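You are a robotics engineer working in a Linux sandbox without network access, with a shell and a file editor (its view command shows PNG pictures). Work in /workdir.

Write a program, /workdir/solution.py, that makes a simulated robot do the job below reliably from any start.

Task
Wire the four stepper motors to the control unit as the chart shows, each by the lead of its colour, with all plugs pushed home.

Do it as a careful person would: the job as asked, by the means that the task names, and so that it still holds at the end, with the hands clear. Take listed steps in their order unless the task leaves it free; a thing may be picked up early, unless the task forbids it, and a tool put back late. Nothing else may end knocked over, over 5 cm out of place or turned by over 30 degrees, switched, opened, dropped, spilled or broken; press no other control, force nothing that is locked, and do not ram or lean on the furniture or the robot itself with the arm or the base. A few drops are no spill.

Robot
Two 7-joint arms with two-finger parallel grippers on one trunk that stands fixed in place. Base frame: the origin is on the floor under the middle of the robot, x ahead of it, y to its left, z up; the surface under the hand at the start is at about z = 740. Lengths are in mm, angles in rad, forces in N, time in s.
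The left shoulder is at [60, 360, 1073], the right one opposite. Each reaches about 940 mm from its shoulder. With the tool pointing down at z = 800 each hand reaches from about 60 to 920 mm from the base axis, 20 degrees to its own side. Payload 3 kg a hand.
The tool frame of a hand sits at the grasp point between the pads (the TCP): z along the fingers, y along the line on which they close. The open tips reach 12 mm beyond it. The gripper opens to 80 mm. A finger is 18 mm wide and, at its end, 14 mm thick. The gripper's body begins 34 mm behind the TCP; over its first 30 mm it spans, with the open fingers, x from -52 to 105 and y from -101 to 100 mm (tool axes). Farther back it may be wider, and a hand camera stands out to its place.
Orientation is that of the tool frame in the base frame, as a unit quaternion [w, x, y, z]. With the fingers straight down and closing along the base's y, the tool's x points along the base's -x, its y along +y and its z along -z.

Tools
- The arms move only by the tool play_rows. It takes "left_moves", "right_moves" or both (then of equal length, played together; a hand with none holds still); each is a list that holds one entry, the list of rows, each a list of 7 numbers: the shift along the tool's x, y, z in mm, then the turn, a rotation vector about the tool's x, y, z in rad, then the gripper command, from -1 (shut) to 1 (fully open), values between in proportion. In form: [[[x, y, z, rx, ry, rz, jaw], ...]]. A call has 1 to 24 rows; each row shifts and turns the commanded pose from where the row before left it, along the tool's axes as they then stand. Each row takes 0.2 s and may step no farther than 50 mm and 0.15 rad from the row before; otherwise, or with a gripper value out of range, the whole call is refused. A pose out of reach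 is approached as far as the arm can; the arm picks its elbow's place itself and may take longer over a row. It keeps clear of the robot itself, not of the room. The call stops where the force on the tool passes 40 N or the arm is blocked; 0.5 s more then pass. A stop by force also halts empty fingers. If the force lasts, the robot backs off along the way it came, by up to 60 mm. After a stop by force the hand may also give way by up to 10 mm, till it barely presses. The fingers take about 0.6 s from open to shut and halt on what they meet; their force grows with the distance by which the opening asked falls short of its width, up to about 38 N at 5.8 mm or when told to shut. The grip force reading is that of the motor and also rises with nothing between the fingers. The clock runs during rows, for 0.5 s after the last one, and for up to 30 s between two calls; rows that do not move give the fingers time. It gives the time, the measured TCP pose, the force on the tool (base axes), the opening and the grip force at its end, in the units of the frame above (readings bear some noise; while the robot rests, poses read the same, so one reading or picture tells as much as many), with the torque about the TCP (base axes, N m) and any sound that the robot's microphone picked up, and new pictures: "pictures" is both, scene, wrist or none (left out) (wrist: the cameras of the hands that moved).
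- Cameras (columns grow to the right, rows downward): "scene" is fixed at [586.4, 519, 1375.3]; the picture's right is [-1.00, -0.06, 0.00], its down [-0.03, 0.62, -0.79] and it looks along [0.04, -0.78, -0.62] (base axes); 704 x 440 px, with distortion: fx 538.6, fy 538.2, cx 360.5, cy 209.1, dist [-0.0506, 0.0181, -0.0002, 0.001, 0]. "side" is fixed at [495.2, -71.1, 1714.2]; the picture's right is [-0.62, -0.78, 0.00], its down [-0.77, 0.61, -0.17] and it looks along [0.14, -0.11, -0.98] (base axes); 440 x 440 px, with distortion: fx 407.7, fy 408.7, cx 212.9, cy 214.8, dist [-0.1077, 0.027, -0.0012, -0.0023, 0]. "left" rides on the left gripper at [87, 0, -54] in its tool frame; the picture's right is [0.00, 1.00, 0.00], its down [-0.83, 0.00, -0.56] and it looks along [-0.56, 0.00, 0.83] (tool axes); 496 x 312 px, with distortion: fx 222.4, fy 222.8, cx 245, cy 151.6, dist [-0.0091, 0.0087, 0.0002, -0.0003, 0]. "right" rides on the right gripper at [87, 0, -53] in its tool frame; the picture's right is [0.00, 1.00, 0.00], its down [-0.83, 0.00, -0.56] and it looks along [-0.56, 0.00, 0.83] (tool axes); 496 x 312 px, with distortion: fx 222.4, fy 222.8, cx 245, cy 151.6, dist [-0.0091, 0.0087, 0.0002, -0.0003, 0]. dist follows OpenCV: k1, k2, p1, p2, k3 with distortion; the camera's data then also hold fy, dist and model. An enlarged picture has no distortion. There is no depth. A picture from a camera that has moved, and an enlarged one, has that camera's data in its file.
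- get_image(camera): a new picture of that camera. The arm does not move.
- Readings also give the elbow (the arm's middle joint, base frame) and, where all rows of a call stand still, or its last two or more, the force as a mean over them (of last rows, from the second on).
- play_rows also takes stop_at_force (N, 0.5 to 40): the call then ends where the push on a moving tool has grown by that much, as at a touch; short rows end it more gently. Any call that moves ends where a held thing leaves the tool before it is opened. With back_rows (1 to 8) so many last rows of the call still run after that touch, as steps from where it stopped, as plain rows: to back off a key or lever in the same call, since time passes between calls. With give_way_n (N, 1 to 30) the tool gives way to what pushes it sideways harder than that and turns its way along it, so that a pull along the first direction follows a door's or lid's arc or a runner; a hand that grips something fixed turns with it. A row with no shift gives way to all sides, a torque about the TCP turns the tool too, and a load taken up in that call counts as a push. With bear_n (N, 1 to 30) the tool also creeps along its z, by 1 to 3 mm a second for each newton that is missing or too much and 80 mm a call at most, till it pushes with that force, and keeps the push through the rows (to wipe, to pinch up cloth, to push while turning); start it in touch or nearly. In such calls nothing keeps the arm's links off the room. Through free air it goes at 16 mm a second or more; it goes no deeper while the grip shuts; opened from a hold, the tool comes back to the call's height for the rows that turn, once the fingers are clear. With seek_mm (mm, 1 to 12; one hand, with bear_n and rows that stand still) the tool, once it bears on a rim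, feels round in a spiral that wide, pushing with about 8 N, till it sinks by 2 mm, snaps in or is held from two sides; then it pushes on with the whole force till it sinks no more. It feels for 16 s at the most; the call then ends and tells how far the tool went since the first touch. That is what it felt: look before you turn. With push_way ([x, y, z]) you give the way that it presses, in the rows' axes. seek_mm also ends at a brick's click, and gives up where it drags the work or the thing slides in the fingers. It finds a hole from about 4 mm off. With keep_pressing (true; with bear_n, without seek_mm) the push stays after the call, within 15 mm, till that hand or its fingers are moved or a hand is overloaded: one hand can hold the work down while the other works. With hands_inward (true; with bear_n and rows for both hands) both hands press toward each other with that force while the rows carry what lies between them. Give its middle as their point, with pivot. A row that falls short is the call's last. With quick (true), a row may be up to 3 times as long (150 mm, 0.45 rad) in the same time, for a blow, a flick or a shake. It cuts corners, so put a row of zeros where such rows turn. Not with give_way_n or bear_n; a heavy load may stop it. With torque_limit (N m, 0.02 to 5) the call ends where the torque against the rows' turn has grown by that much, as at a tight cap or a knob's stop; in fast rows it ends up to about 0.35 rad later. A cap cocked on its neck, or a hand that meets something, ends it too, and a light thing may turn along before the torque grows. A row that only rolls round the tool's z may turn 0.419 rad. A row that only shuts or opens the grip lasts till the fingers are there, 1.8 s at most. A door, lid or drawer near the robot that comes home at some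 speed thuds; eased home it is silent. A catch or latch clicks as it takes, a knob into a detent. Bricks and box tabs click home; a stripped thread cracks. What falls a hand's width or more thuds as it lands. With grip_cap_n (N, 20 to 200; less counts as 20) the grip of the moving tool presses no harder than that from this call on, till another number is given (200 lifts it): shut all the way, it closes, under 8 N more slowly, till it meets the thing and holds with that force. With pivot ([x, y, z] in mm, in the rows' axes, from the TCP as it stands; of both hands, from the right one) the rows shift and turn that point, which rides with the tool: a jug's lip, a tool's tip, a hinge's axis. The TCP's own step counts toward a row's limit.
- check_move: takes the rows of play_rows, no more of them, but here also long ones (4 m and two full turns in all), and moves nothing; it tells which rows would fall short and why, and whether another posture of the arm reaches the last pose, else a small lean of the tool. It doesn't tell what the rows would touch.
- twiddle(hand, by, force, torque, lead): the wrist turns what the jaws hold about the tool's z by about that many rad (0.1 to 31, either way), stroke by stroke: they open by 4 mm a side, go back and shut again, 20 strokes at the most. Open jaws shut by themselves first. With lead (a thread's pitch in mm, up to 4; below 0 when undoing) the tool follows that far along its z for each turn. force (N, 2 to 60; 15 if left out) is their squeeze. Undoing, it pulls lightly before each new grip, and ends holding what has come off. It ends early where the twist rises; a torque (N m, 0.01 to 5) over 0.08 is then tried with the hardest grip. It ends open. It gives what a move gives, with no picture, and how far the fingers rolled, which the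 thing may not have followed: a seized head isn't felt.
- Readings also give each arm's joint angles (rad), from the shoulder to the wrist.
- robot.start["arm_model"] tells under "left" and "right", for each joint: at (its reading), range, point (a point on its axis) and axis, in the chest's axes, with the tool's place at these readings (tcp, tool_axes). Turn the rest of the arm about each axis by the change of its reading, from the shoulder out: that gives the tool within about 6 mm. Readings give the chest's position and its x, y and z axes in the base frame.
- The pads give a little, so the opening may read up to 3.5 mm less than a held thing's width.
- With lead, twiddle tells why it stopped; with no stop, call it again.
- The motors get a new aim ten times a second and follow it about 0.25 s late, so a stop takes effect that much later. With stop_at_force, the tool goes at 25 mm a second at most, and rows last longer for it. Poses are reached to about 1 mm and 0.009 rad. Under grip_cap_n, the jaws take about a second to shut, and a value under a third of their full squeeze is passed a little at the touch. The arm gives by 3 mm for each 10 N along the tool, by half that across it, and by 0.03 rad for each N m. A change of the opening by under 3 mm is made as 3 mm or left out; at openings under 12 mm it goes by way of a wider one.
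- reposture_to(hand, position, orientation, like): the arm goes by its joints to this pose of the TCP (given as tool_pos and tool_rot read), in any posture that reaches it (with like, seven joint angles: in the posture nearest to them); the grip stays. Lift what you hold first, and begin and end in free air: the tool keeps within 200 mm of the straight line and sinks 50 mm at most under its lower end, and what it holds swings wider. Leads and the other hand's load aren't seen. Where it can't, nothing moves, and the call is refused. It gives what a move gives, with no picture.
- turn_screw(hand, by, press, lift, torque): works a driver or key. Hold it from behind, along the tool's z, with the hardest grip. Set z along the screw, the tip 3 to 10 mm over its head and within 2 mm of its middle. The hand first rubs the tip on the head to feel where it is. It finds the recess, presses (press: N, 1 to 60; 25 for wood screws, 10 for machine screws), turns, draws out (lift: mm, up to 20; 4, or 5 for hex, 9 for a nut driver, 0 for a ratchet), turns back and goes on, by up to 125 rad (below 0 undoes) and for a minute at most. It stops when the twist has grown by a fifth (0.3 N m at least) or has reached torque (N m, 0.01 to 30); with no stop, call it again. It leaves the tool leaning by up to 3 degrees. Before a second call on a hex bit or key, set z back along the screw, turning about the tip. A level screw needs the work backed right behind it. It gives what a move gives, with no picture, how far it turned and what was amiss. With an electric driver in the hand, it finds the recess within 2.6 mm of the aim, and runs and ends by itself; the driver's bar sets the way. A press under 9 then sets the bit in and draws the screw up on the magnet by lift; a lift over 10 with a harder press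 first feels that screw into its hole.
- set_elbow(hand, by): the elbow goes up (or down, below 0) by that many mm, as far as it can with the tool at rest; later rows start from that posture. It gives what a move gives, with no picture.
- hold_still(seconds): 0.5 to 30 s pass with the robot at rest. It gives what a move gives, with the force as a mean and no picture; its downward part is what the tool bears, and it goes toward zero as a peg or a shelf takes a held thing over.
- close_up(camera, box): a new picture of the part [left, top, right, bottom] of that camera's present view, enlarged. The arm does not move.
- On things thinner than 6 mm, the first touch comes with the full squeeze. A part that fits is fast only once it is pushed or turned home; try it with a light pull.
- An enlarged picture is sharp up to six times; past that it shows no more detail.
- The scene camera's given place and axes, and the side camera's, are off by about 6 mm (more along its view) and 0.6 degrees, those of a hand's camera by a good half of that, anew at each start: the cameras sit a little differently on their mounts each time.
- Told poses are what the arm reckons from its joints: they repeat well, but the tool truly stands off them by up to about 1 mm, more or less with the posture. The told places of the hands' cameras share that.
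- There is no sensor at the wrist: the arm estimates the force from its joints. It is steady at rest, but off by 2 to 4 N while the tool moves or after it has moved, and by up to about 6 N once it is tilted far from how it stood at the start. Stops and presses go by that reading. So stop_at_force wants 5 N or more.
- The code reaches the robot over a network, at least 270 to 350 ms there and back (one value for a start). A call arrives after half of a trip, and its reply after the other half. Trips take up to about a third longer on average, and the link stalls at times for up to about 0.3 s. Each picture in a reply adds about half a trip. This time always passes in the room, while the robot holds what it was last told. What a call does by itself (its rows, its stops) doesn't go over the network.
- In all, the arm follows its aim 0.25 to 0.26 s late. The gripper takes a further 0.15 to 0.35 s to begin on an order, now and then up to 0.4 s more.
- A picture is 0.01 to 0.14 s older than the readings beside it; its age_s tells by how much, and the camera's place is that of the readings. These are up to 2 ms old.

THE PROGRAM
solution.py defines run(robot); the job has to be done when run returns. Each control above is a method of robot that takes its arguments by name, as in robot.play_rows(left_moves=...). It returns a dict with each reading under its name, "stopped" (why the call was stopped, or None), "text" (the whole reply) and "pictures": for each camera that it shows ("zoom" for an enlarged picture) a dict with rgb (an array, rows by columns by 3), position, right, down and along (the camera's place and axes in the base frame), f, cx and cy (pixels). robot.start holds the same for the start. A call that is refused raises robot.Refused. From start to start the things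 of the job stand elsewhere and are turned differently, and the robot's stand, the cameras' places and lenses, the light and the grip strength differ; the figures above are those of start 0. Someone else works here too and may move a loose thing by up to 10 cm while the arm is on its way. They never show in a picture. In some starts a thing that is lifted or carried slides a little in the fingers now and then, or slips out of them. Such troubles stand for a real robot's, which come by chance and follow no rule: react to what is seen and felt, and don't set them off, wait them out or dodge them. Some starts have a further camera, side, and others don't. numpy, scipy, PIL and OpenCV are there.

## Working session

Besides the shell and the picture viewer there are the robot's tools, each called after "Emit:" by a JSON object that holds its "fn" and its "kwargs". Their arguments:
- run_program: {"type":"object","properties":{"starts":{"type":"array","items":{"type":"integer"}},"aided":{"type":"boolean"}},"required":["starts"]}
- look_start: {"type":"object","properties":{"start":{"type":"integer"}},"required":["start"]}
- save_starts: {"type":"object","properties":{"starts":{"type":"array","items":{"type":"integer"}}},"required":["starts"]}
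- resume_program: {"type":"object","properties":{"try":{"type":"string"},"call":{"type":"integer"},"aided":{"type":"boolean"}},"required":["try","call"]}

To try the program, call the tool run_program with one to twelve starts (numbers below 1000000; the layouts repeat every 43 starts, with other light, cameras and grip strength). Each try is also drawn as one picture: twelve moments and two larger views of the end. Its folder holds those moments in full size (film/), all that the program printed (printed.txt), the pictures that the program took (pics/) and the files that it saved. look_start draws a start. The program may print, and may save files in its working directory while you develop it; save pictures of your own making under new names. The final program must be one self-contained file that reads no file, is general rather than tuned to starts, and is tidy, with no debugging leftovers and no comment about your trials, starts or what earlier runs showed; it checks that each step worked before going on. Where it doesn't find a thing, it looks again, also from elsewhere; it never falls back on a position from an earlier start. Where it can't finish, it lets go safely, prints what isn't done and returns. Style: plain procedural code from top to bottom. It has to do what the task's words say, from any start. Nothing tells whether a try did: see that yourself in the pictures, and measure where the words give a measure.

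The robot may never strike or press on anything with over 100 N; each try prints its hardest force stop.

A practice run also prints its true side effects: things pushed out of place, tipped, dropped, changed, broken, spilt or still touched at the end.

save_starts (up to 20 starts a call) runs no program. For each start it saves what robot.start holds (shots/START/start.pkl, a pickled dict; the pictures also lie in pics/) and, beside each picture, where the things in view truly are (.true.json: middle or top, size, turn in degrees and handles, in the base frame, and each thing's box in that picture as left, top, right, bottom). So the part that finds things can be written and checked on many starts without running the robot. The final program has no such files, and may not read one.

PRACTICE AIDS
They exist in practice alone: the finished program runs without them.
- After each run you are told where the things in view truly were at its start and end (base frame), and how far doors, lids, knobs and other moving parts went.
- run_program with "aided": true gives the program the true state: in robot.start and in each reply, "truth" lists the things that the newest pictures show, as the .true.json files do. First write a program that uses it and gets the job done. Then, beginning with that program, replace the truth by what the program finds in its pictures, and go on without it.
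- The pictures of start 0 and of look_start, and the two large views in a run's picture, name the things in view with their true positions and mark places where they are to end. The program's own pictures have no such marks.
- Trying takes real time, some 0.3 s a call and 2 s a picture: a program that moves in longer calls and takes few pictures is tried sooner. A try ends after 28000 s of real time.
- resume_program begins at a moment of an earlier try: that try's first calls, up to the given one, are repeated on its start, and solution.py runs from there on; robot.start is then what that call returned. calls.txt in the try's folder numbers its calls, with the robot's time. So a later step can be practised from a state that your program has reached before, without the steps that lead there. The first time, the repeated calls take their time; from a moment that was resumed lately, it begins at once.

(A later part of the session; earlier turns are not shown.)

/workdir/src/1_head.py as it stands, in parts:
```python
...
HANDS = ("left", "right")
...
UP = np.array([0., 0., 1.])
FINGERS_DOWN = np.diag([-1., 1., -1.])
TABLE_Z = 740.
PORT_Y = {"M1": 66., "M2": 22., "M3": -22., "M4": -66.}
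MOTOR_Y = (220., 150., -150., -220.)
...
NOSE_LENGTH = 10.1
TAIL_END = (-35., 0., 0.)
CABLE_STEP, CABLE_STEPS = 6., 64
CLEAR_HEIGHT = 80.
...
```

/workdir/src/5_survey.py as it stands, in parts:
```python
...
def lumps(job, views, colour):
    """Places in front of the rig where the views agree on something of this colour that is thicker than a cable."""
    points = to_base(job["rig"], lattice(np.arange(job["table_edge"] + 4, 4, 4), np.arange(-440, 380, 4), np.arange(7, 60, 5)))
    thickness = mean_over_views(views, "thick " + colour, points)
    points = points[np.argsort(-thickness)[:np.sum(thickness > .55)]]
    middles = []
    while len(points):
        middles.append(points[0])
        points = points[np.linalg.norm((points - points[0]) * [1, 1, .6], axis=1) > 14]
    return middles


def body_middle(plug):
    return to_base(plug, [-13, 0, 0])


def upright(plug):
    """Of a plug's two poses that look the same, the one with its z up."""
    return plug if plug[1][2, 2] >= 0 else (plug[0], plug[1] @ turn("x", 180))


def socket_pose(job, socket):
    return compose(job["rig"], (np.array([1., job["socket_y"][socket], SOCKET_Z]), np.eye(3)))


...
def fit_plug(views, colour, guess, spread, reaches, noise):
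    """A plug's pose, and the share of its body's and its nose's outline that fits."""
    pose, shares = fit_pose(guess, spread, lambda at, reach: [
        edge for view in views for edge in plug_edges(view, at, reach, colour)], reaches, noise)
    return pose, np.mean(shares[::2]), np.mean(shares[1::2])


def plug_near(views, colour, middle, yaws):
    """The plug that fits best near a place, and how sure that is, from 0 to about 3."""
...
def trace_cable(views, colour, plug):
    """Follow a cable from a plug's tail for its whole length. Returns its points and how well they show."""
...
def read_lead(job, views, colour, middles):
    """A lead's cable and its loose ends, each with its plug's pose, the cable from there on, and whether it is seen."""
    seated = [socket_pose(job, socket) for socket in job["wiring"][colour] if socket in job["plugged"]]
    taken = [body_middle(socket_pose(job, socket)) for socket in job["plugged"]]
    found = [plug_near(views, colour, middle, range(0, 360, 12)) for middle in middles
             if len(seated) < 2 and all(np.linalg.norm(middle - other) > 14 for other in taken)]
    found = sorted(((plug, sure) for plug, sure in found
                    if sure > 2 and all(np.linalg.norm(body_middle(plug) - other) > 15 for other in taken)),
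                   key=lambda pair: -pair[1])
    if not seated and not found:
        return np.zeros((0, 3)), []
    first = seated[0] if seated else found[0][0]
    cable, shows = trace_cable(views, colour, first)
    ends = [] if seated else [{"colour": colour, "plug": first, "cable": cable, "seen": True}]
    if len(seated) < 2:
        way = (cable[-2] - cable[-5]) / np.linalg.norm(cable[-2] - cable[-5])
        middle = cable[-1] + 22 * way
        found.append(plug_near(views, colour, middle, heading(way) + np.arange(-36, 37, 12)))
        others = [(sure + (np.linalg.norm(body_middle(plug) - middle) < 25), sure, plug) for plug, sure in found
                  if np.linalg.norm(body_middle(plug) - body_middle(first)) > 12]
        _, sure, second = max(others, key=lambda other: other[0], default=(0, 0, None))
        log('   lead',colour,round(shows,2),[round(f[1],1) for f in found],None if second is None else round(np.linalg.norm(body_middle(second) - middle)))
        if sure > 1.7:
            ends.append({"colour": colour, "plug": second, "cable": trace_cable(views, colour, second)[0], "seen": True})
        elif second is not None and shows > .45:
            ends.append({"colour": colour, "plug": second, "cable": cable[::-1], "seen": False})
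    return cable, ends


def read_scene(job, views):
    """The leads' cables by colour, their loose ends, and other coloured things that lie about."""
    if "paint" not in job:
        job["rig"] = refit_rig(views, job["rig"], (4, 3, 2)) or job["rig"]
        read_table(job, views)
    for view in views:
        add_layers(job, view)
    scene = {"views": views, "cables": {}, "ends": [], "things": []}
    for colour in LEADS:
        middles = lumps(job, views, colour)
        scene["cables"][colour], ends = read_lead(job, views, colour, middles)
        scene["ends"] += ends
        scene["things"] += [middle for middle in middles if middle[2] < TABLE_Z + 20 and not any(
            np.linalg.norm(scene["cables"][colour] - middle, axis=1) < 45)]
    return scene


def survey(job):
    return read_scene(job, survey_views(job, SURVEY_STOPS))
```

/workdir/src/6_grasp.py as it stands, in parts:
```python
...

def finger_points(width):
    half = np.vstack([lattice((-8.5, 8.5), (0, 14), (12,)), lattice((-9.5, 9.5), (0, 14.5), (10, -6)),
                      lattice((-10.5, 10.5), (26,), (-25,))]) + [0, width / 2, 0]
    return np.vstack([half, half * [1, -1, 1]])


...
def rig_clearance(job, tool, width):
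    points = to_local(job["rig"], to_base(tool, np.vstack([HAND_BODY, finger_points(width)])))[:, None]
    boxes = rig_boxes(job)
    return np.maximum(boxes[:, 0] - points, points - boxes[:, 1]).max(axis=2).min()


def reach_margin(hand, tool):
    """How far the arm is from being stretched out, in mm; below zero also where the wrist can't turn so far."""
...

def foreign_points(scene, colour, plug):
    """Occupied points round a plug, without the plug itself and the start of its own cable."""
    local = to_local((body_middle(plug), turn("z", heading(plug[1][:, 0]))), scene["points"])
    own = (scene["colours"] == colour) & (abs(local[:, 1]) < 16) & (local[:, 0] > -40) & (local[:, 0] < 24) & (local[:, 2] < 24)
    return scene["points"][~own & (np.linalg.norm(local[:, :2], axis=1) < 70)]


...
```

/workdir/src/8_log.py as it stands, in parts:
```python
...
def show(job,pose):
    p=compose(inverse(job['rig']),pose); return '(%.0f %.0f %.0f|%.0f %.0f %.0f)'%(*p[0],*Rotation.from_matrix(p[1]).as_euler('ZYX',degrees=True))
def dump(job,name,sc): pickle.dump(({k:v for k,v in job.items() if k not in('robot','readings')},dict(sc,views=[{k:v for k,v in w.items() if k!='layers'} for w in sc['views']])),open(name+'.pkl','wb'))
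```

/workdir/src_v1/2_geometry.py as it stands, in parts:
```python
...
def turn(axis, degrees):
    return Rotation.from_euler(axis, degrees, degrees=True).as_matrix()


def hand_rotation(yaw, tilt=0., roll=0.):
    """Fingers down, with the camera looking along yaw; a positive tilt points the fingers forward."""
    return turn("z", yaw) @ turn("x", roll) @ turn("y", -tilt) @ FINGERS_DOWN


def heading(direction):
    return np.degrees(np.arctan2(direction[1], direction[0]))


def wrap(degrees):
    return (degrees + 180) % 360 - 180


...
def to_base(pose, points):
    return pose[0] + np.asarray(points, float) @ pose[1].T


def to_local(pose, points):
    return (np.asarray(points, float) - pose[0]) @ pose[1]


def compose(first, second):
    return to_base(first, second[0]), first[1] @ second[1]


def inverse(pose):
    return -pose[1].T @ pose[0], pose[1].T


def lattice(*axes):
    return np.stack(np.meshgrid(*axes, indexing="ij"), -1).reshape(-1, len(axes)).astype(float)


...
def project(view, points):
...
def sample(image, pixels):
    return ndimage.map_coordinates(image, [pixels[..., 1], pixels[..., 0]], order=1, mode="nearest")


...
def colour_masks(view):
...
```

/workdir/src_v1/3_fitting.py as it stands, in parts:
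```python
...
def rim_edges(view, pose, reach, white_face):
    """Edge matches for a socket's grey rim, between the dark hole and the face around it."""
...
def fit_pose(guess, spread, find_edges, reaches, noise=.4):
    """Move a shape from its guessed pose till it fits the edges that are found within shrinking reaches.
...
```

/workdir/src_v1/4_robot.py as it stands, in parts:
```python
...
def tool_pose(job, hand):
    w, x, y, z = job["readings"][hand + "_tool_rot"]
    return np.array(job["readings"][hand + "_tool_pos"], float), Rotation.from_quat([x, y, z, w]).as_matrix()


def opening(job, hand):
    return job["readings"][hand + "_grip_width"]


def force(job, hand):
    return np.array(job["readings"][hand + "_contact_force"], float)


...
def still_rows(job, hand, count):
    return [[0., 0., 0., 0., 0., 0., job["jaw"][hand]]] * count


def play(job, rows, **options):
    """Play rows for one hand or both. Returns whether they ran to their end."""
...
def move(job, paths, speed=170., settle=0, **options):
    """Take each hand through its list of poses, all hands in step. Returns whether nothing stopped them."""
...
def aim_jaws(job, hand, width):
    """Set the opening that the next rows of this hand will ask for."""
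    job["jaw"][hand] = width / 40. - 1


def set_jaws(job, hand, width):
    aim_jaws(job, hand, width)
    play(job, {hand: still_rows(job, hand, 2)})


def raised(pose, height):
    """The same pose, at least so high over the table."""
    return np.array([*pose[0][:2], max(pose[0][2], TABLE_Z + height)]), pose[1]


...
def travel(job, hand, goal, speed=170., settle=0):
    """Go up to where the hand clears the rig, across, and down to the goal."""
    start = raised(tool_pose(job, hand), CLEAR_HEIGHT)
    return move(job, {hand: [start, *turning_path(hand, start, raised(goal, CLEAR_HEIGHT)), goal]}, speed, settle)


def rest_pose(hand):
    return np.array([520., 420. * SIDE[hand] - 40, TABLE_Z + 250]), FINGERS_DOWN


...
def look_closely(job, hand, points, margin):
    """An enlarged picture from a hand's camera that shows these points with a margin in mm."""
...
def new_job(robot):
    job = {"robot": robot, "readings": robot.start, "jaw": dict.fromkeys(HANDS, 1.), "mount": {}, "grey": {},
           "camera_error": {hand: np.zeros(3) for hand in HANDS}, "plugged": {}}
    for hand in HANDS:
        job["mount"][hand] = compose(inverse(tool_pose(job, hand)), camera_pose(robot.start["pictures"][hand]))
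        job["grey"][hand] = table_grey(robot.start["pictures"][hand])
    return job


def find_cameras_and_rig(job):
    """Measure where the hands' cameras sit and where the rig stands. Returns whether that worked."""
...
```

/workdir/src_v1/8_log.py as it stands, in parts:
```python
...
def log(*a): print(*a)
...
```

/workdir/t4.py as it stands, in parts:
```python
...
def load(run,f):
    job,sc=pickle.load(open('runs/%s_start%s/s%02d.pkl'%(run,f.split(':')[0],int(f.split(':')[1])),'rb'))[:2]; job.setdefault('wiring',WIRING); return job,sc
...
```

View /workdir/tmp/a.png

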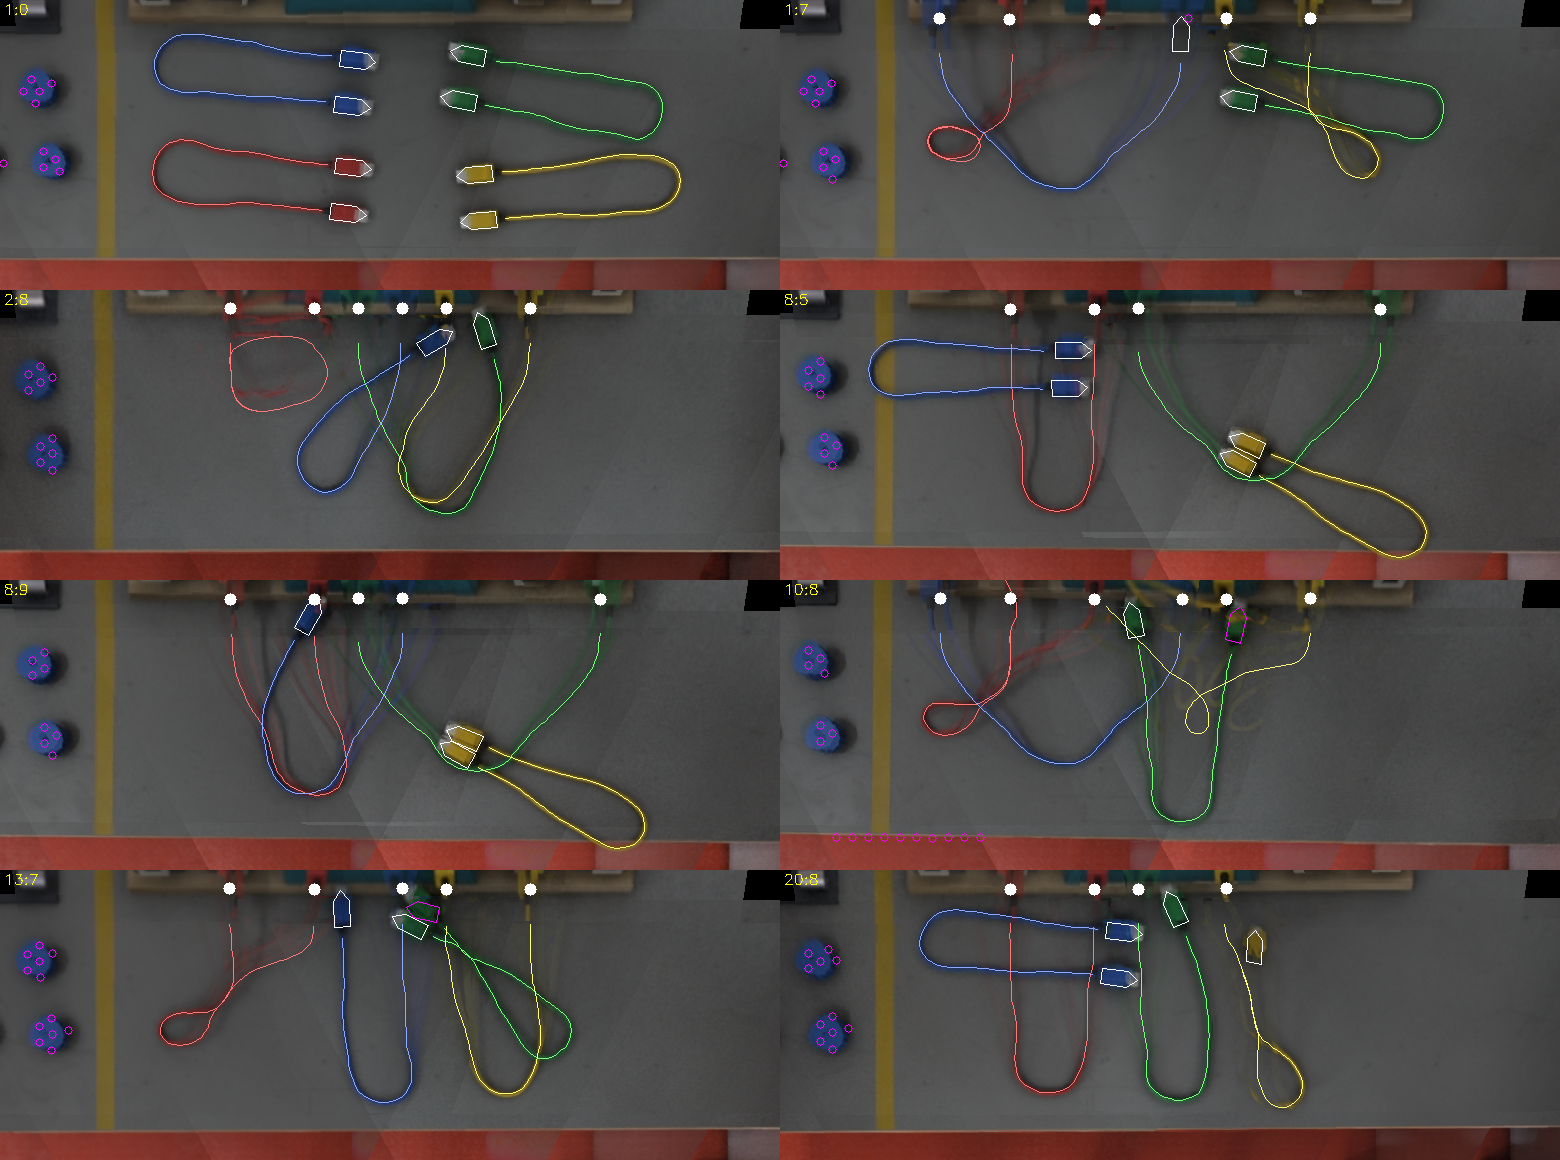

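```bash
cd /workdir && python3 - <<'EOF'
s=open('src/5_survey.py').read()
s=s.replace('''    found = [plug_near(views, colour, middle, range(0, 360, 12)) for middle in middles
             if len(seated) < 2 and all(np.linalg.norm(middle - other) > 14 for other in taken)]
    found = sorted(((plug, sure) for plug, sure in found
                    if sure > 2 and all(np.linalg.norm(body_middle(plug) - other) > 15 for other in taken)),
                   key=lambda pair: -pair[1])
    if not seated and not found:
        return np.zeros((0, 3)), []
    first = seated[0] if seated else found[0][0]
    cable, shows = trace_cable(views, colour, first)
    ends = [] if seated else [{"colour": colour, "plug": first, "cable": cable, "seen": True}]
    if len(seated) < 2:
        way = (cable[-2] - cable[-5]) / np.linalg.norm(cable[-2] - cable[-5])
        middle = cable[-1] + 22 * way
        found.append(plug_near(views, colour, middle, heading(way) + np.arange(-36, 37, 12)))
        others = [(sure + (np.linalg.norm(body_middle(plug) - middle) < 25), sure, plug) for plug, sure in found
                  if np.linalg.norm(body_middle(plug) - body_middle(first)) > 12]
        _, sure, second = max(others, key=lambda other: other[0], default=(0, 0, None))
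        log('   lead',colour,round(shows,2),[round(f[1],1) for f in found],None if second is None else round(np.linalg.norm(body_middle(second) - middle)))
        if sure > 1.7:
            ends.append({"colour": colour, "plug": second, "cable": trace_cable(views, colour, second)[0], "seen": True})
        elif second is not None and shows > .45:
            ends.append({"colour": colour, "plug": second, "cable": cable[::-1], "seen": False})
    return cable, ends
''','''    if len(seated) == 2:
        return np.vstack([trace_cable(views, colour, plug)[0][:CABLE_STEPS * 2 // 3] for plug in seated]), []
    found = []
    for middle in middles:
        if nearest(middle, taken + [body_middle(plug) for plug, _ in found]) > 14:
            plug, sure = plug_near(views, colour, middle, range(0, 360, 12))
            if sure > 2 and nearest(body_middle(plug), taken) > 15:
                found.append((plug, sure))
    if not seated and not found:
        return np.zeros((0, 3)), []
    first = seated[0] if seated else max(found, key=lambda pair: pair[1])[0]
    cable, shows = trace_cable(views, colour, first)
    ends = [] if seated else [{"colour": colour, "plug": first, "cable": cable, "seen": True}]
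    way = (cable[-2] - cable[-5]) / np.linalg.norm(cable[-2] - cable[-5])
    middle = cable[-1] + 22 * way
    found.append(plug_near(views, colour, middle, heading(way) + np.arange(-36, 37, 12)))
    second, sure = max((pair for pair in found if nearest(body_middle(pair[0]), [body_middle(first)]) > 12),
                       key=lambda pair: pair[1] + (nearest(body_middle(pair[0]), [middle]) < 25), default=(None, 0))
    if sure > 1.7:
        ends.append({"colour": colour, "plug": second, "cable": trace_cable(views, colour, second)[0], "seen": True})
    elif second is not None and shows > .45:
        ends.append({"colour": colour, "plug": second, "cable": cable[::-1], "seen": False})
    return cable, ends
''').replace('''middle[2] < TABLE_Z + 20 and not any(
            np.linalg.norm(scene["cables"][colour] - middle, axis=1) < 45)]''','''middle[2] < TABLE_Z + 20
                            and nearest(middle, scene["cables"][colour]) > 45]''').replace('job["table_edge"] + 4, 4, 4','job["table_edge"] + 8, 4, 4')
open('src/5_survey.py','w').write(s)
s=open('src/2_geometry.py').read()
s=s.replace('''def lattice(''','''def nearest(point, others):
    return np.linalg.norm(np.reshape(others, (-1, 3)) - point, axis=1).min(initial=np.inf)


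def lattice(''')
open('src/2_geometry.py','w').write(s)
s=open('src/6_grasp.py').read()
s=s[:s.index('def foreign_points')]+'''def obstacles(scene, end, own):
    """Points along the cables, but for those near the given piece of this end's own, and points on solid things."""
    cables = []
    for colour, cable in scene["cables"].items():
        points = np.vstack([cable, (cable[1:] + cable[:-1]) / 2])
        cables += [point for point in points if nearest(point, cable) < CABLE_STEP
                   and (colour != end["colour"] or nearest(point, own) > 7)]
    solids = [to_base(other["plug"], PLUG_POINTS) for other in scene["ends"] if other is not end]
    solids += [thing + lattice((-7, 7), (-7, 7), (0,)) for thing in scene["things"]]
    return np.reshape(cables, (-1, 3)), np.vstack([np.zeros((0, 3)), *solids])


def finger_room(points, tool, width):
    """How far points lie outside of the space that the open fingers sweep, or enclose, on their way down."""
    local = to_local((to_base(tool, [0, 0, 12]), turn("z", heading(tool[1][:, 1]) - 90)), points)
    height = np.maximum(local[:, 2], 0)
    lean = height * np.tan(np.arcsin(np.cross(tool[1][:, 1], UP) @ tool[1][:, 2]))
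    outside = [abs(local[:, 0] + lean / 2) - 9.5 - abs(lean) / 2,
               abs(local[:, 1]) - width / 2 - 14.5 - np.clip(.6 * (height - 18), 0, 12), -local[:, 2]]
    return np.max(outside, axis=0).min(initial=50.)


def crowding(job, cables, solids, tool, width):
    """The cost of what lies in the way of a grasp."""
    clearance = rig_clearance(job, tool, width)
    if clearance < 2:
        return np.inf
    return (max(0., 5 - clearance) / 2 + 1.2 * max(0., 5 - finger_room(cables, tool, width))
            + 4 * max(0., 2 - finger_room(solids, tool, width))
            + 8 * sum(np.linalg.norm(tool[0] - place) < 8 for place in job["tried"]))


def above_table(tool, width, gap):
    """The tool drawn back along its fingers till they are a gap over the table, and by how much it rose."""
    rise = max(0., TABLE_Z + gap - to_base(tool, finger_points(width))[:, 2].min())
    return (tool[0] + rise * tool[1][:, 2] / tool[1][2, 2], tool[1]), rise


def held_pose(tool, plug):
    """Where a plug will be, in tool axes, once the pads have shut on it."""
    return to_local(tool, plug[0]) * [1, 0, 1], FINGERS_DOWN @ turn("y", np.degrees(np.arcsin(plug[1][:, 0] @ tool[1][:, 2])))


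def tool_for(target, held, offset):
    """The tool's pose that puts the held plug at an offset from a target pose."""
    return compose((to_base(target, offset), target[1]), inverse(held))


def best_grip(job, scene, end, plug, socket, hands):
    """The cheapest grip on a plug's body, nose away from the camera, by a hand that reaches the socket with it."""
    cables, solids = obstacles(scene, end, end["cable"][:6])
    yaw, pitch, lean = Rotation.from_matrix(plug[1]).as_euler("ZYX", degrees=True)
    best = {"cost": np.inf}
    for tilt, roll, skew in itertools.product((5, 11, 17, 24), (0, -4, 4, -8, 8), (0, -12, 12, -24, 24)):
        width = 22 + .42 * abs(skew) + .15 * abs(lean - roll)
        rotation = hand_rotation(yaw + skew, tilt + np.clip(-pitch, -20, 6), roll)
        tool, rise = above_table((to_base(plug, [-13.8, 0, 0]) - 7.5 * rotation[:, 2], rotation), width, 1.)
        cost = abs(tilt - 11) / 4 + abs(roll) / 3 + abs(skew) / 8 + abs(lean - roll) / 5 + rise / 2
        if abs(lean - roll) > 24 or rise + abs(roll) / 7 > 4 or cost > best["cost"]:
            continue
        cost += crowding(job, cables, solids, tool, width)
        seated = tool_for(socket_pose(job, socket), held_pose(tool, plug), [0, 0, 0])
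        for hand in hands:
            margin = min(reach_margin(hand, tool), reach_margin(hand, seated))
            total = cost + max(0., 40 - margin) / 15
            if margin > 4 and total < best["cost"]:
                best = {"cost": total, "hand": hand, "tool": tool, "width": width}
    return best


def cable_pinches(job, scene, end):
    """Ways to pinch the cable behind a plug, as (cost, index along the cable, tool pose)."""
    pinches = []
    for index in range(2, 42, 2):
        piece = end["cable"][max(index - 3, 0):index + 4]
        cables, solids = obstacles(scene, end, piece)
        place, way = end["cable"][index], end["cable"][index + 1] - end["cable"][index - 1]
        if to_local(job["rig"], place)[0] < job["table_edge"] - 60:
            continue
        for about in (0, 180):
            ways = []
            for tilt, skew in itertools.product((0, 11), (0, -20, 20)):
                rotation = hand_rotation(heading(way) + about + skew, tilt)
                tool, _ = above_table((place - 6 * rotation[:, 2], rotation), PINCH_OPENING, 0.)
                ways.append((tilt / 11 + abs(skew) / 12 + crowding(job, cables, solids, tool, PINCH_OPENING), index, tool))
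            pinches.append(min(ways, key=lambda pinch: pinch[0]))
    return [pinch for pinch in pinches if pinch[0] < 25]


def dragged(job, plug, yaw, distance, share=1.):
    """The motion, or a share of it, that turns a lying plug to a heading and draws it back along that."""
    start = np.append(body_middle(plug)[:2], TABLE_Z), turn("z", heading(plug[1][:, 0]))
    swing = share * wrap(yaw - heading(plug[1][:, 0]))
    return compose((start[0] - share * distance * turn("z", yaw)[:, 0], turn("z", swing) @ start[1]), inverse(start))


def lying_cost(job, others, plug, socket):
    """How awkward a plug would be to take to its socket from this pose."""
    x, y, _ = to_local(job["rig"], body_middle(plug))
    yaw = heading(plug[1][:, 0])
    tool = body_middle(plug) + 7 * UP, hand_rotation(yaw, 11)
    seated = tool_for(socket_pose(job, socket), (np.array([-14., 0., 12.]), FINGERS_DOWN @ turn("y", 24)), [0, 0, 0])
    margin = max(min(reach_margin(hand, tool), reach_margin(hand, seated) + 20) for hand in HANDS)
    return (max(0., x + 60 + 75 * abs(np.sin(np.radians(yaw - heading(job["rig"][1][:, 0]))))) / 3
            + max(0., job["table_edge"] + 50 - x) + max(0., abs(y) - 250) + max(0., 25 - margin)
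            + max(0., 16 - finger_room(others, tool, 22)) / 1.5)


def best_drag(job, scene, end, socket):
    """The cheapest way to draw a plug by its cable to where it is easy to grip."""
    others = np.vstack(obstacles(scene, end, end["cable"][:-20] if len(free_sockets(job, end["colour"])) < 2 else end["cable"]))
    partners = [other["plug"] for other in scene["ends"] if other["colour"] == end["colour"] and other is not end]
    others = np.array([point for point in others if nearest(point, [body_middle(plug) for plug in partners]) > 26])
    anchors = [to_base(socket_pose(job, other), TAIL_END) for other in job["wiring"][end["colour"]] if other in job["plugged"]]
    places = [(lying_cost(job, others, compose(dragged(job, end["plug"], yaw, distance), end["plug"]), socket)
               + distance / 30 + abs(wrap(yaw - heading(end["plug"][1][:, 0]))) / 25, yaw, distance)
              for yaw in range(-120, 121, 15) for distance in range(20, 161, 20)]
    plans = sorted(itertools.product(cable_pinches(job, scene, end), sorted(places)[:60]),
                   key=lambda plan: plan[0][0] + plan[0][1] / 8 + plan[1][0])
    for (cost, index, tool), (more, yaw, distance) in plans:
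        path = [compose(dragged(job, end["plug"], yaw, distance, share), tool) for share in (0, .25, .5, .75, 1)]
        slack = .75 * CABLE_STEP * (CABLE_STEPS - index)
        if (to_local(job["rig"], path[-1][0])[0] < job["table_edge"] - 50
                or any(nearest(anchor, [path[-1][0]]) > max(slack, nearest(anchor, [tool[0]])) for anchor in anchors)):
            continue
        hand = max(HANDS, key=lambda hand: min(reach_margin(hand, pose) for pose in path))
        if (all(reach_margin(hand, pose) > 6 and rig_clearance(job, pose, PINCH_OPENING) > 1.9 for pose in path)
                and finger_room(others, path[-1], PINCH_OPENING) > -4 + 0 * index):
            return {"cost": cost + index / 8 + more, "hand": hand, "path": path, "index": index, "log": (yaw, distance, show(job, compose(dragged(job, end["plug"], yaw, distance), end["plug"])))}
    return {"cost": np.inf}


def free_sockets(job, colour):
    return [socket for socket in job["wiring"][colour] if socket not in job["plugged"]]


def socket_for(job, end):
    """The socket that a loose end belongs in: the one that it sticks in, or else the one that leaves no loop."""
    sockets = sorted(free_sockets(job, end["colour"]), key=job["socket_y"].get)
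    for socket in sockets:
        if in_mouth(job, end["plug"], socket):
            return socket
    ways = np.diff(end["cable"], axis=0).T
    return sockets[-1] if wrap(np.diff(heading(ways))).sum() > 0 else sockets[0]


def in_mouth(job, plug, socket):
    return np.all(abs(to_local(socket_pose(job, socket), plug[0]) + [5, 0, 0]) < [9, 7, 11])


def choose_step(job, scene):
    """The best next step: to plug an end in, or to drag one clear first. Long leads and motors come first."""
    steps = []
    for end in scene["ends"]:
        socket = socket_for(job, end)
        long = np.ptp([job["socket_y"][other] for other in job["wiring"][end["colour"]]]) > 160
        delay = 0 if long else 22
        if in_mouth(job, end["plug"], socket):
            delay = -20
        elif len(free_sockets(job, end["colour"])) == 2:
            delay += 8 + (socket in PORT_Y) * (30 if long else 8)
        steps.append((delay, end, socket))
    best = {"cost": np.inf}
    for delay, end, socket in sorted(steps, key=lambda step: step[0]):
        if end["seen"] and delay < best["cost"]:
            grip = best_grip(job, scene, end, end["plug"], socket, HANDS)
            log('   grip',end['colour'],socket,show(job,end['plug']),delay,round(grip['cost'],1))
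            if grip["cost"] + delay < best["cost"]:
                best = dict(grip, cost=grip["cost"] + delay, end=end, socket=socket)
        if delay + DRAG_COST < best["cost"] and not in_mouth(job, end["plug"], socket):
            drag = best_drag(job, scene, end, socket)
            log('   drag',end['colour'],socket,show(job,end['plug']),delay,round(drag['cost'],1),drag.get('index'),drag.get('log'))
            if drag["cost"] + delay + DRAG_COST < best["cost"]:
                best = dict(drag, cost=drag["cost"] + delay + DRAG_COST, end=end, socket=socket)
    return best if best["cost"] < np.inf else None


'''
s=s.replace('''def finger_points''','''PLUG_POINTS = np.vstack([lattice(np.linspace(-26, 0, 5), (-8, 0, 8), (6.5,)), lattice((9,), (-5, 5), (4,)), [[-33, 0, 3]]])
PINCH_OPENING = 16.
DRAG_COST = 5.


def finger_points''',1).replace(''')])


PLUG_POINTS''',''')])
PLUG_POINTS''').replace(' + 0 * index','')
open('src/6_grasp.py','w').write(s)
s=open('src/4_robot.py').read()
s=s.replace('"plugged": {}}','"plugged": {}, "tried": []}')
open('src/4_robot.py','w').write(s)
EOF
cat > src/7_handling.py <<'EOF'
# ---------------------------------------------------------------- picking, dragging and plugging

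PLUG_CORNERS = np.vstack([lattice((-26, 0), (-8, 8), (-6.5, 6.5)), [[NOSE_LENGTH, 0, 0]]])


def see_plug(job, hand, colour, plug):
    """A loose plug's exact pose from close by, or None where it isn't there any more."""
    view = look_closely(job, hand, to_base(plug, PLUG_CORNERS), 9)
    fits = [fit_plug([view], colour, (plug[0], plug[1] @ turn("x", roll)), (3, 3, 2, 20, 10, 10), (5, 3, 2, 1, .5), .5)
            for roll in (0, 90)]
    pose, body_share, _ = max(fits, key=lambda fit: 2 * fit[1] + fit[2])
    log('  see',['%.2f %.2f'%f[1:] for f in fits],show(job,pose))
    return upright(pose) if body_share > .5 else None


def see_held_plug(view, colour, held):
    """The pose of the held plug in tool axes, or None where no plug is seen between the fingers."""
    pose, body_share, nose_share = fit_plug([view], colour, compose(view["tool"], held), (4, 1, 3, 4, 8, 4),
                                            (3, 2, 1, .6, .4), .5)
    held = compose(inverse(view["tool"]), pose)
    log('  held',held[0].round(1),Rotation.from_matrix(FINGERS_DOWN@held[1]).as_rotvec(degrees=True).round(1),round(body_share,2),round(nose_share,2))
    return held if body_share > .4 else None


def see_socket(job, hand, colour, held, socket):
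    """The held plug's pose in tool axes and the socket's pose, both from one picture; None for what isn't seen."""
    guess = socket_pose(job, socket)
    points = np.vstack([to_base(compose(tool_pose(job, hand), held), PLUG_CORNERS), to_base(guess, lattice((0,), (-7, 7), (-5, 5)))])
    view = look_closely(job, hand, points, 3)
    pose, (share,) = fit_pose(guess, (1, 3, 3, .2, .2, .2),
                              lambda at, reach: rim_edges(view, at, reach, socket not in PORT_Y), (3.5, 2, 1, .5), .5)
    log('  socket',to_local(guess,pose[0]).round(1),round(share,2))
    return see_held_plug(view, colour, held), pose if share > .6 else None


def see_seated_plug(job, hand, colour, guess):
    """Where the plug in a socket is, seen from over it, or None."""
    view = look_closely(job, hand, to_base(guess, PLUG_CORNERS), 6)
    pose, body_share, _ = fit_plug([view], colour, guess, (4, 1, .7, 3, 3, 3), (3, 2, 1, .5), .5)
    log('  seated',to_local(guess,pose[0]).round(1),show(job,pose),round(body_share,2))
    return pose if body_share > .5 else None


def come_down(job, hand, tool, width):
    """Lower the open fingers to a grasp, feeling the way at the end. Returns how far short they stay."""
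    job["tried"].append(tool[0])
    aim_jaws(job, hand, width)
    move(job, {hand: [raised(tool, CLEAR_HEIGHT), (tool[0] + 20 * UP, tool[1])]}, speed=70., settle=2)
    if move(job, {hand: [(tool[0] + 5 * UP, tool[1])]}, speed=20., stop_at_force=8):
        move(job, {hand: [tool]}, speed=7., settle=1, stop_at_force=6)
    log('  down',(tool_pose(job,hand)[0]-tool[0]).round(1),force(job,hand),(job['readings']['stopped'] or '')[:60])
    return tool_pose(job, hand)[0][2] - tool[0][2]


def let_go(job, hand, width):
    """Open the fingers a little and take the hand straight up."""
    set_jaws(job, hand, width)
    move(job, {hand: [raised(tool_pose(job, hand), CLEAR_HEIGHT)]}, speed=60., settle=2)


def put_down(job, hand):
    """Lay whatever the hand holds on the table, away from the rig."""
    place, rotation = tool_pose(job, hand)
    x, y, height = to_local(job["rig"], place)
    clear = to_base(job["rig"], [min(x, -110.), y, height])
    move(job, {hand: [(clear, rotation), (np.append(clear[:2], TABLE_Z + 36), rotation)]}, speed=50.)
    move(job, {hand: [(np.append(clear[:2], TABLE_Z + 19), rotation)]}, speed=12., stop_at_force=6)
    let_go(job, hand, 26)


def drag_clear(job, step):
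    """Pinch a cable and draw its plug over the table."""
    hand, end, index, path = step["hand"], step["end"], step["index"], step["path"]
    aim_jaws(job, hand, 44)
    travel(job, hand, raised(path[0], CLEAR_HEIGHT), settle=2)
    piece = end["cable"][index - 2:index + 3]
    view = look_closely(job, hand, piece, 15)
    spots = project(view, piece[:, None] + lattice(*[np.arange(-4, 5)] * 2, (0,)))
    if sample(np.float32(colour_masks(view)[end["colour"]]), spots).max(axis=1).mean() < .7:
        log('  cable not seen')
        job["tried"].append(path[0][0])
        return
    come_down(job, hand, (path[0][0] - .5 * UP, path[0][1]), PINCH_OPENING)
    set_jaws(job, hand, 0)
    log('  pinch',opening(job,hand))
    if .6 < opening(job, hand) < 5.5:
        lift = (6 + index / 2) * UP
        move(job, {hand: [(place + lift, rotation) for place, rotation in path] + [(path[-1][0] + 4 * UP, path[-1][1])]}, speed=60.)
        log('  dragged',opening(job,hand),force(job,hand),job['readings']['stopped'])
    let_go(job, hand, PINCH_OPENING)


def pick(job, scene, step):
    """Grip a loose plug and lift it. Returns its pose in tool axes, or None."""
    hand, end = step["hand"], step["end"]
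    aim_jaws(job, hand, 44)
    travel(job, hand, raised(step["tool"], max(CLEAR_HEIGHT, step["tool"][0][2] - TABLE_Z + 45)), settle=2)
    plug = see_plug(job, hand, end["colour"], end["plug"])
    grip = {} if plug is None else best_grip(job, scene, end, plug, step["socket"], [hand])
    if "tool" not in grip:
        job["tried"].append(step["tool"][0])
        return None
    log('  grasp',round(grip['cost'],1),show(job,(grip['tool'][0],grip['tool'][1]@FINGERS_DOWN)))
    if come_down(job, hand, grip["tool"], grip["width"]) < 4:
        set_jaws(job, hand, 0)
    log('  shut',opening(job,hand),job['readings'][hand+'_grasp_force'])
    if not 14 < opening(job, hand) < 16.5:
        let_go(job, hand, grip["width"])
        return None
    tool = tool_pose(job, hand)
    held = held_pose(tool, plug)
    away = tool[0] - 16 * in_mouth(job, plug, step["socket"]) * job["rig"][1][:, 0], tool[1]
    move(job, {hand: [away, raised(away, CLEAR_HEIGHT)]}, speed=60., settle=1)
    held = see_held_plug(look_closely(job, hand, to_base(compose(tool_pose(job, hand), held), PLUG_CORNERS), 4), end["colour"], held)
    if held is None:
        put_down(job, hand)
    return held


def push_along(job, hand, held, distance, **options):
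    """Move the held plug slowly along its nose. Returns whether nothing stopped it."""
    count = int(abs(distance) / 1.5) + 1
    row = [*(held[1][:, 0] * distance / count).tolist(), 0., 0., 0., job["jaw"][hand]]
    return play(job, {hand: [row] * count + still_rows(job, hand, 1)}, **options)


def depth_in(job, hand, held, mouth):
    return to_local(mouth, compose(tool_pose(job, hand), held)[0])[0]


def push_home(job, hand, held, mouth):
    """Feed the nose into the mouth and push till the plug snaps in, then ease off. Returns whether it did."""
    move(job, {hand: [tool_for(mouth, held, [-13.5, 0, 0])]}, speed=25., settle=3)
    pre=to_local(mouth, compose(tool_pose(job, hand), held)[0]).round(1)
    free = push_along(job, hand, held, 6.5, stop_at_force=10)
    log('  enter',pre,free,round(depth_in(job, hand, held, mouth),1),force(job,hand))
    if not free and depth_in(job, hand, held, mouth) < -8.5:
        play(job, {hand: still_rows(job, hand, 2)}, bear_n=10, seek_mm=3, push_way=held[1][:, 0].tolist())
        log('  seek',to_local(mouth, compose(tool_pose(job, hand), held)[0]).round(1),job['readings']['text'][-200:])
        if depth_in(job, hand, held, mouth) < -8.5:
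            return False
    aim = depth_in(job, hand, held, mouth)
    for goal in (4., 7., 10.):
        free = push_along(job, hand, held, goal - aim)
        snapped, aim = "snap" in job["readings"]["text"], goal
        log('  push',goal,free,snapped,to_local(mouth, compose(tool_pose(job, hand), held)[0]).round(1),force(job,hand))
        if snapped or not free:
            break
    if free:
        push_along(job, hand, held, min(0., depth_in(job, hand, held, mouth) + .7 - aim))
    return snapped


def plug_in(job, scene, step):
    """Take a loose plug to its socket, push it home and let go."""
    hand, colour, socket = step["hand"], step["end"]["colour"], step["socket"]
    held = pick(job, scene, step)
    if held is None:
        return
    travel(job, hand, tool_for(socket_pose(job, socket), held, [-24, 0, -7]), speed=110., settle=3)
    for offset in ([-24, 0, -7], [-28, 0, -11], [-22, 0, -7]):
        if np.linalg.norm(tool_for(socket_pose(job, socket), held, offset)[0] - tool_pose(job, hand)[0]) > 3:
            move(job, {hand: [tool_for(socket_pose(job, socket), held, offset)]}, speed=25., settle=3)
        held, mouth = see_socket(job, hand, colour, held, socket)
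        if held is None:
            break
        if mouth is None:
            continue
        snapped = push_home(job, hand, held, mouth)
        if snapped or depth_in(job, hand, held, mouth) > -6:
            let_go(job, hand, 26)
            plug = see_seated_plug(job, hand, colour, mouth)
            if snapped if plug is None else to_local(mouth, plug[0])[0] > (-2.5 if snapped else -1.2):
                job["plugged"][socket] = {"colour": colour, "hand": hand, "from": tool_pose(job, hand), "plug": plug}
            return
        push_along(job, hand, held, -16 - depth_in(job, hand, held, mouth))
    put_down(job, hand)


EOF
cat > dev_v2.py <<'EOF'
def run(robot):
    job=new_job(robot); job['socket_y']=dict(PORT_Y,**dict(zip('ZXEY',MOTOR_Y)))
    job['wiring']={'red':('X','M1'),'green':('Y','M2'),'blue':('Z','M3'),'yellow':('E','M4')}
    find_cameras_and_rig(job)
    for n in range(16):
        scene=survey(job); dump(job,'s%02d'%n,scene)
        log('==',n,'t',job['readings']['t'],*job['plugged'])
        if len(job['plugged'])==8: break
        step=choose_step(job,scene)
        if step is None: break
        log('DO','drag' if 'path' in step else 'plug',step['end']['colour'],step['socket'],step['hand'],round(step['cost'],1))
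        o='left' if step['hand']=='right' else 'right'
        move(job,{o:[rest_pose(o)]},speed=220)
        if 'path' in step: drag_clear(job,step)
        else: plug_in(job,scene,step)
    print(n,*job['plugged'])
EOF
cat > t5.py <<'EOF'
from t4 import *
for f in sys.argv[2:]:
    job,sc=load(sys.argv[1],f); job.setdefault('tried',[])
    if 'ends' not in sc: sc=read_scene(job,sc['views'])
    t=time.time(); st=choose_step(job,sc); print(f,round(time.time()-t,1),st and (st['socket'],st['hand'],'path' in st,round(st['cost'],1)))
EOF
./build.sh dev_v2.py; python3 t5.py 008 1:0 2:8 8:9 13:7
```

```text
built
   grip green Y (-34 -79 6|79 -1 -1) 8 inf
   drag green Y (-34 -79 6|79 -1 -1) 8 7.5 24 (0, 40, '(-63 -92 6|0 -1 -1)')
   grip blue Z (-42 14 6|-97 -0 -1) 8 inf
   drag blue Z (-42 14 6|-97 -0 -1) 8 9.8 32 (-15, 40, '(-66 34 6|-15 -0 -1)')
1:0 0.6 ('Y', 'right', True, np.float64(20.5))
   grip green Y (-12 -101 6|19 1 0) 0 inf
   drag green Y (-12 -101 6|19 1 0) 0 15.1 2 (30, 120, '(-117 -159 6|30 1 0)')
   grip blue Z (-27 -63 6|-60 -0 0) 0 inf
   drag blue Z (-27 -63 6|-60 -0 0) 0 29.3 12 (-45, 140, '(-123 38 6|-45 -0 0)')
2:8 0.8 ('Y', 'right', True, np.float64(20.1))
   grip blue Z (-9 65 5|-31 -0 3) 0 inf
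   drag blue Z (-9 65 5|-31 -0 3) 0 14.5 6 (30, 160, '(-148 -0 5|29 -0 3)')
8:9 0.3 ('Z', 'left', True, np.float64(19.5))
   grip blue Z (-11 39 6|3 -4 0) 0 inf
   drag blue Z (-11 39 6|3 -4 0) 0 3.3 4 (0, 80, '(-91 38 6|0 -4 0)')
13:7 0.3 ('Z', 'left', True, np.float64(8.3))
```

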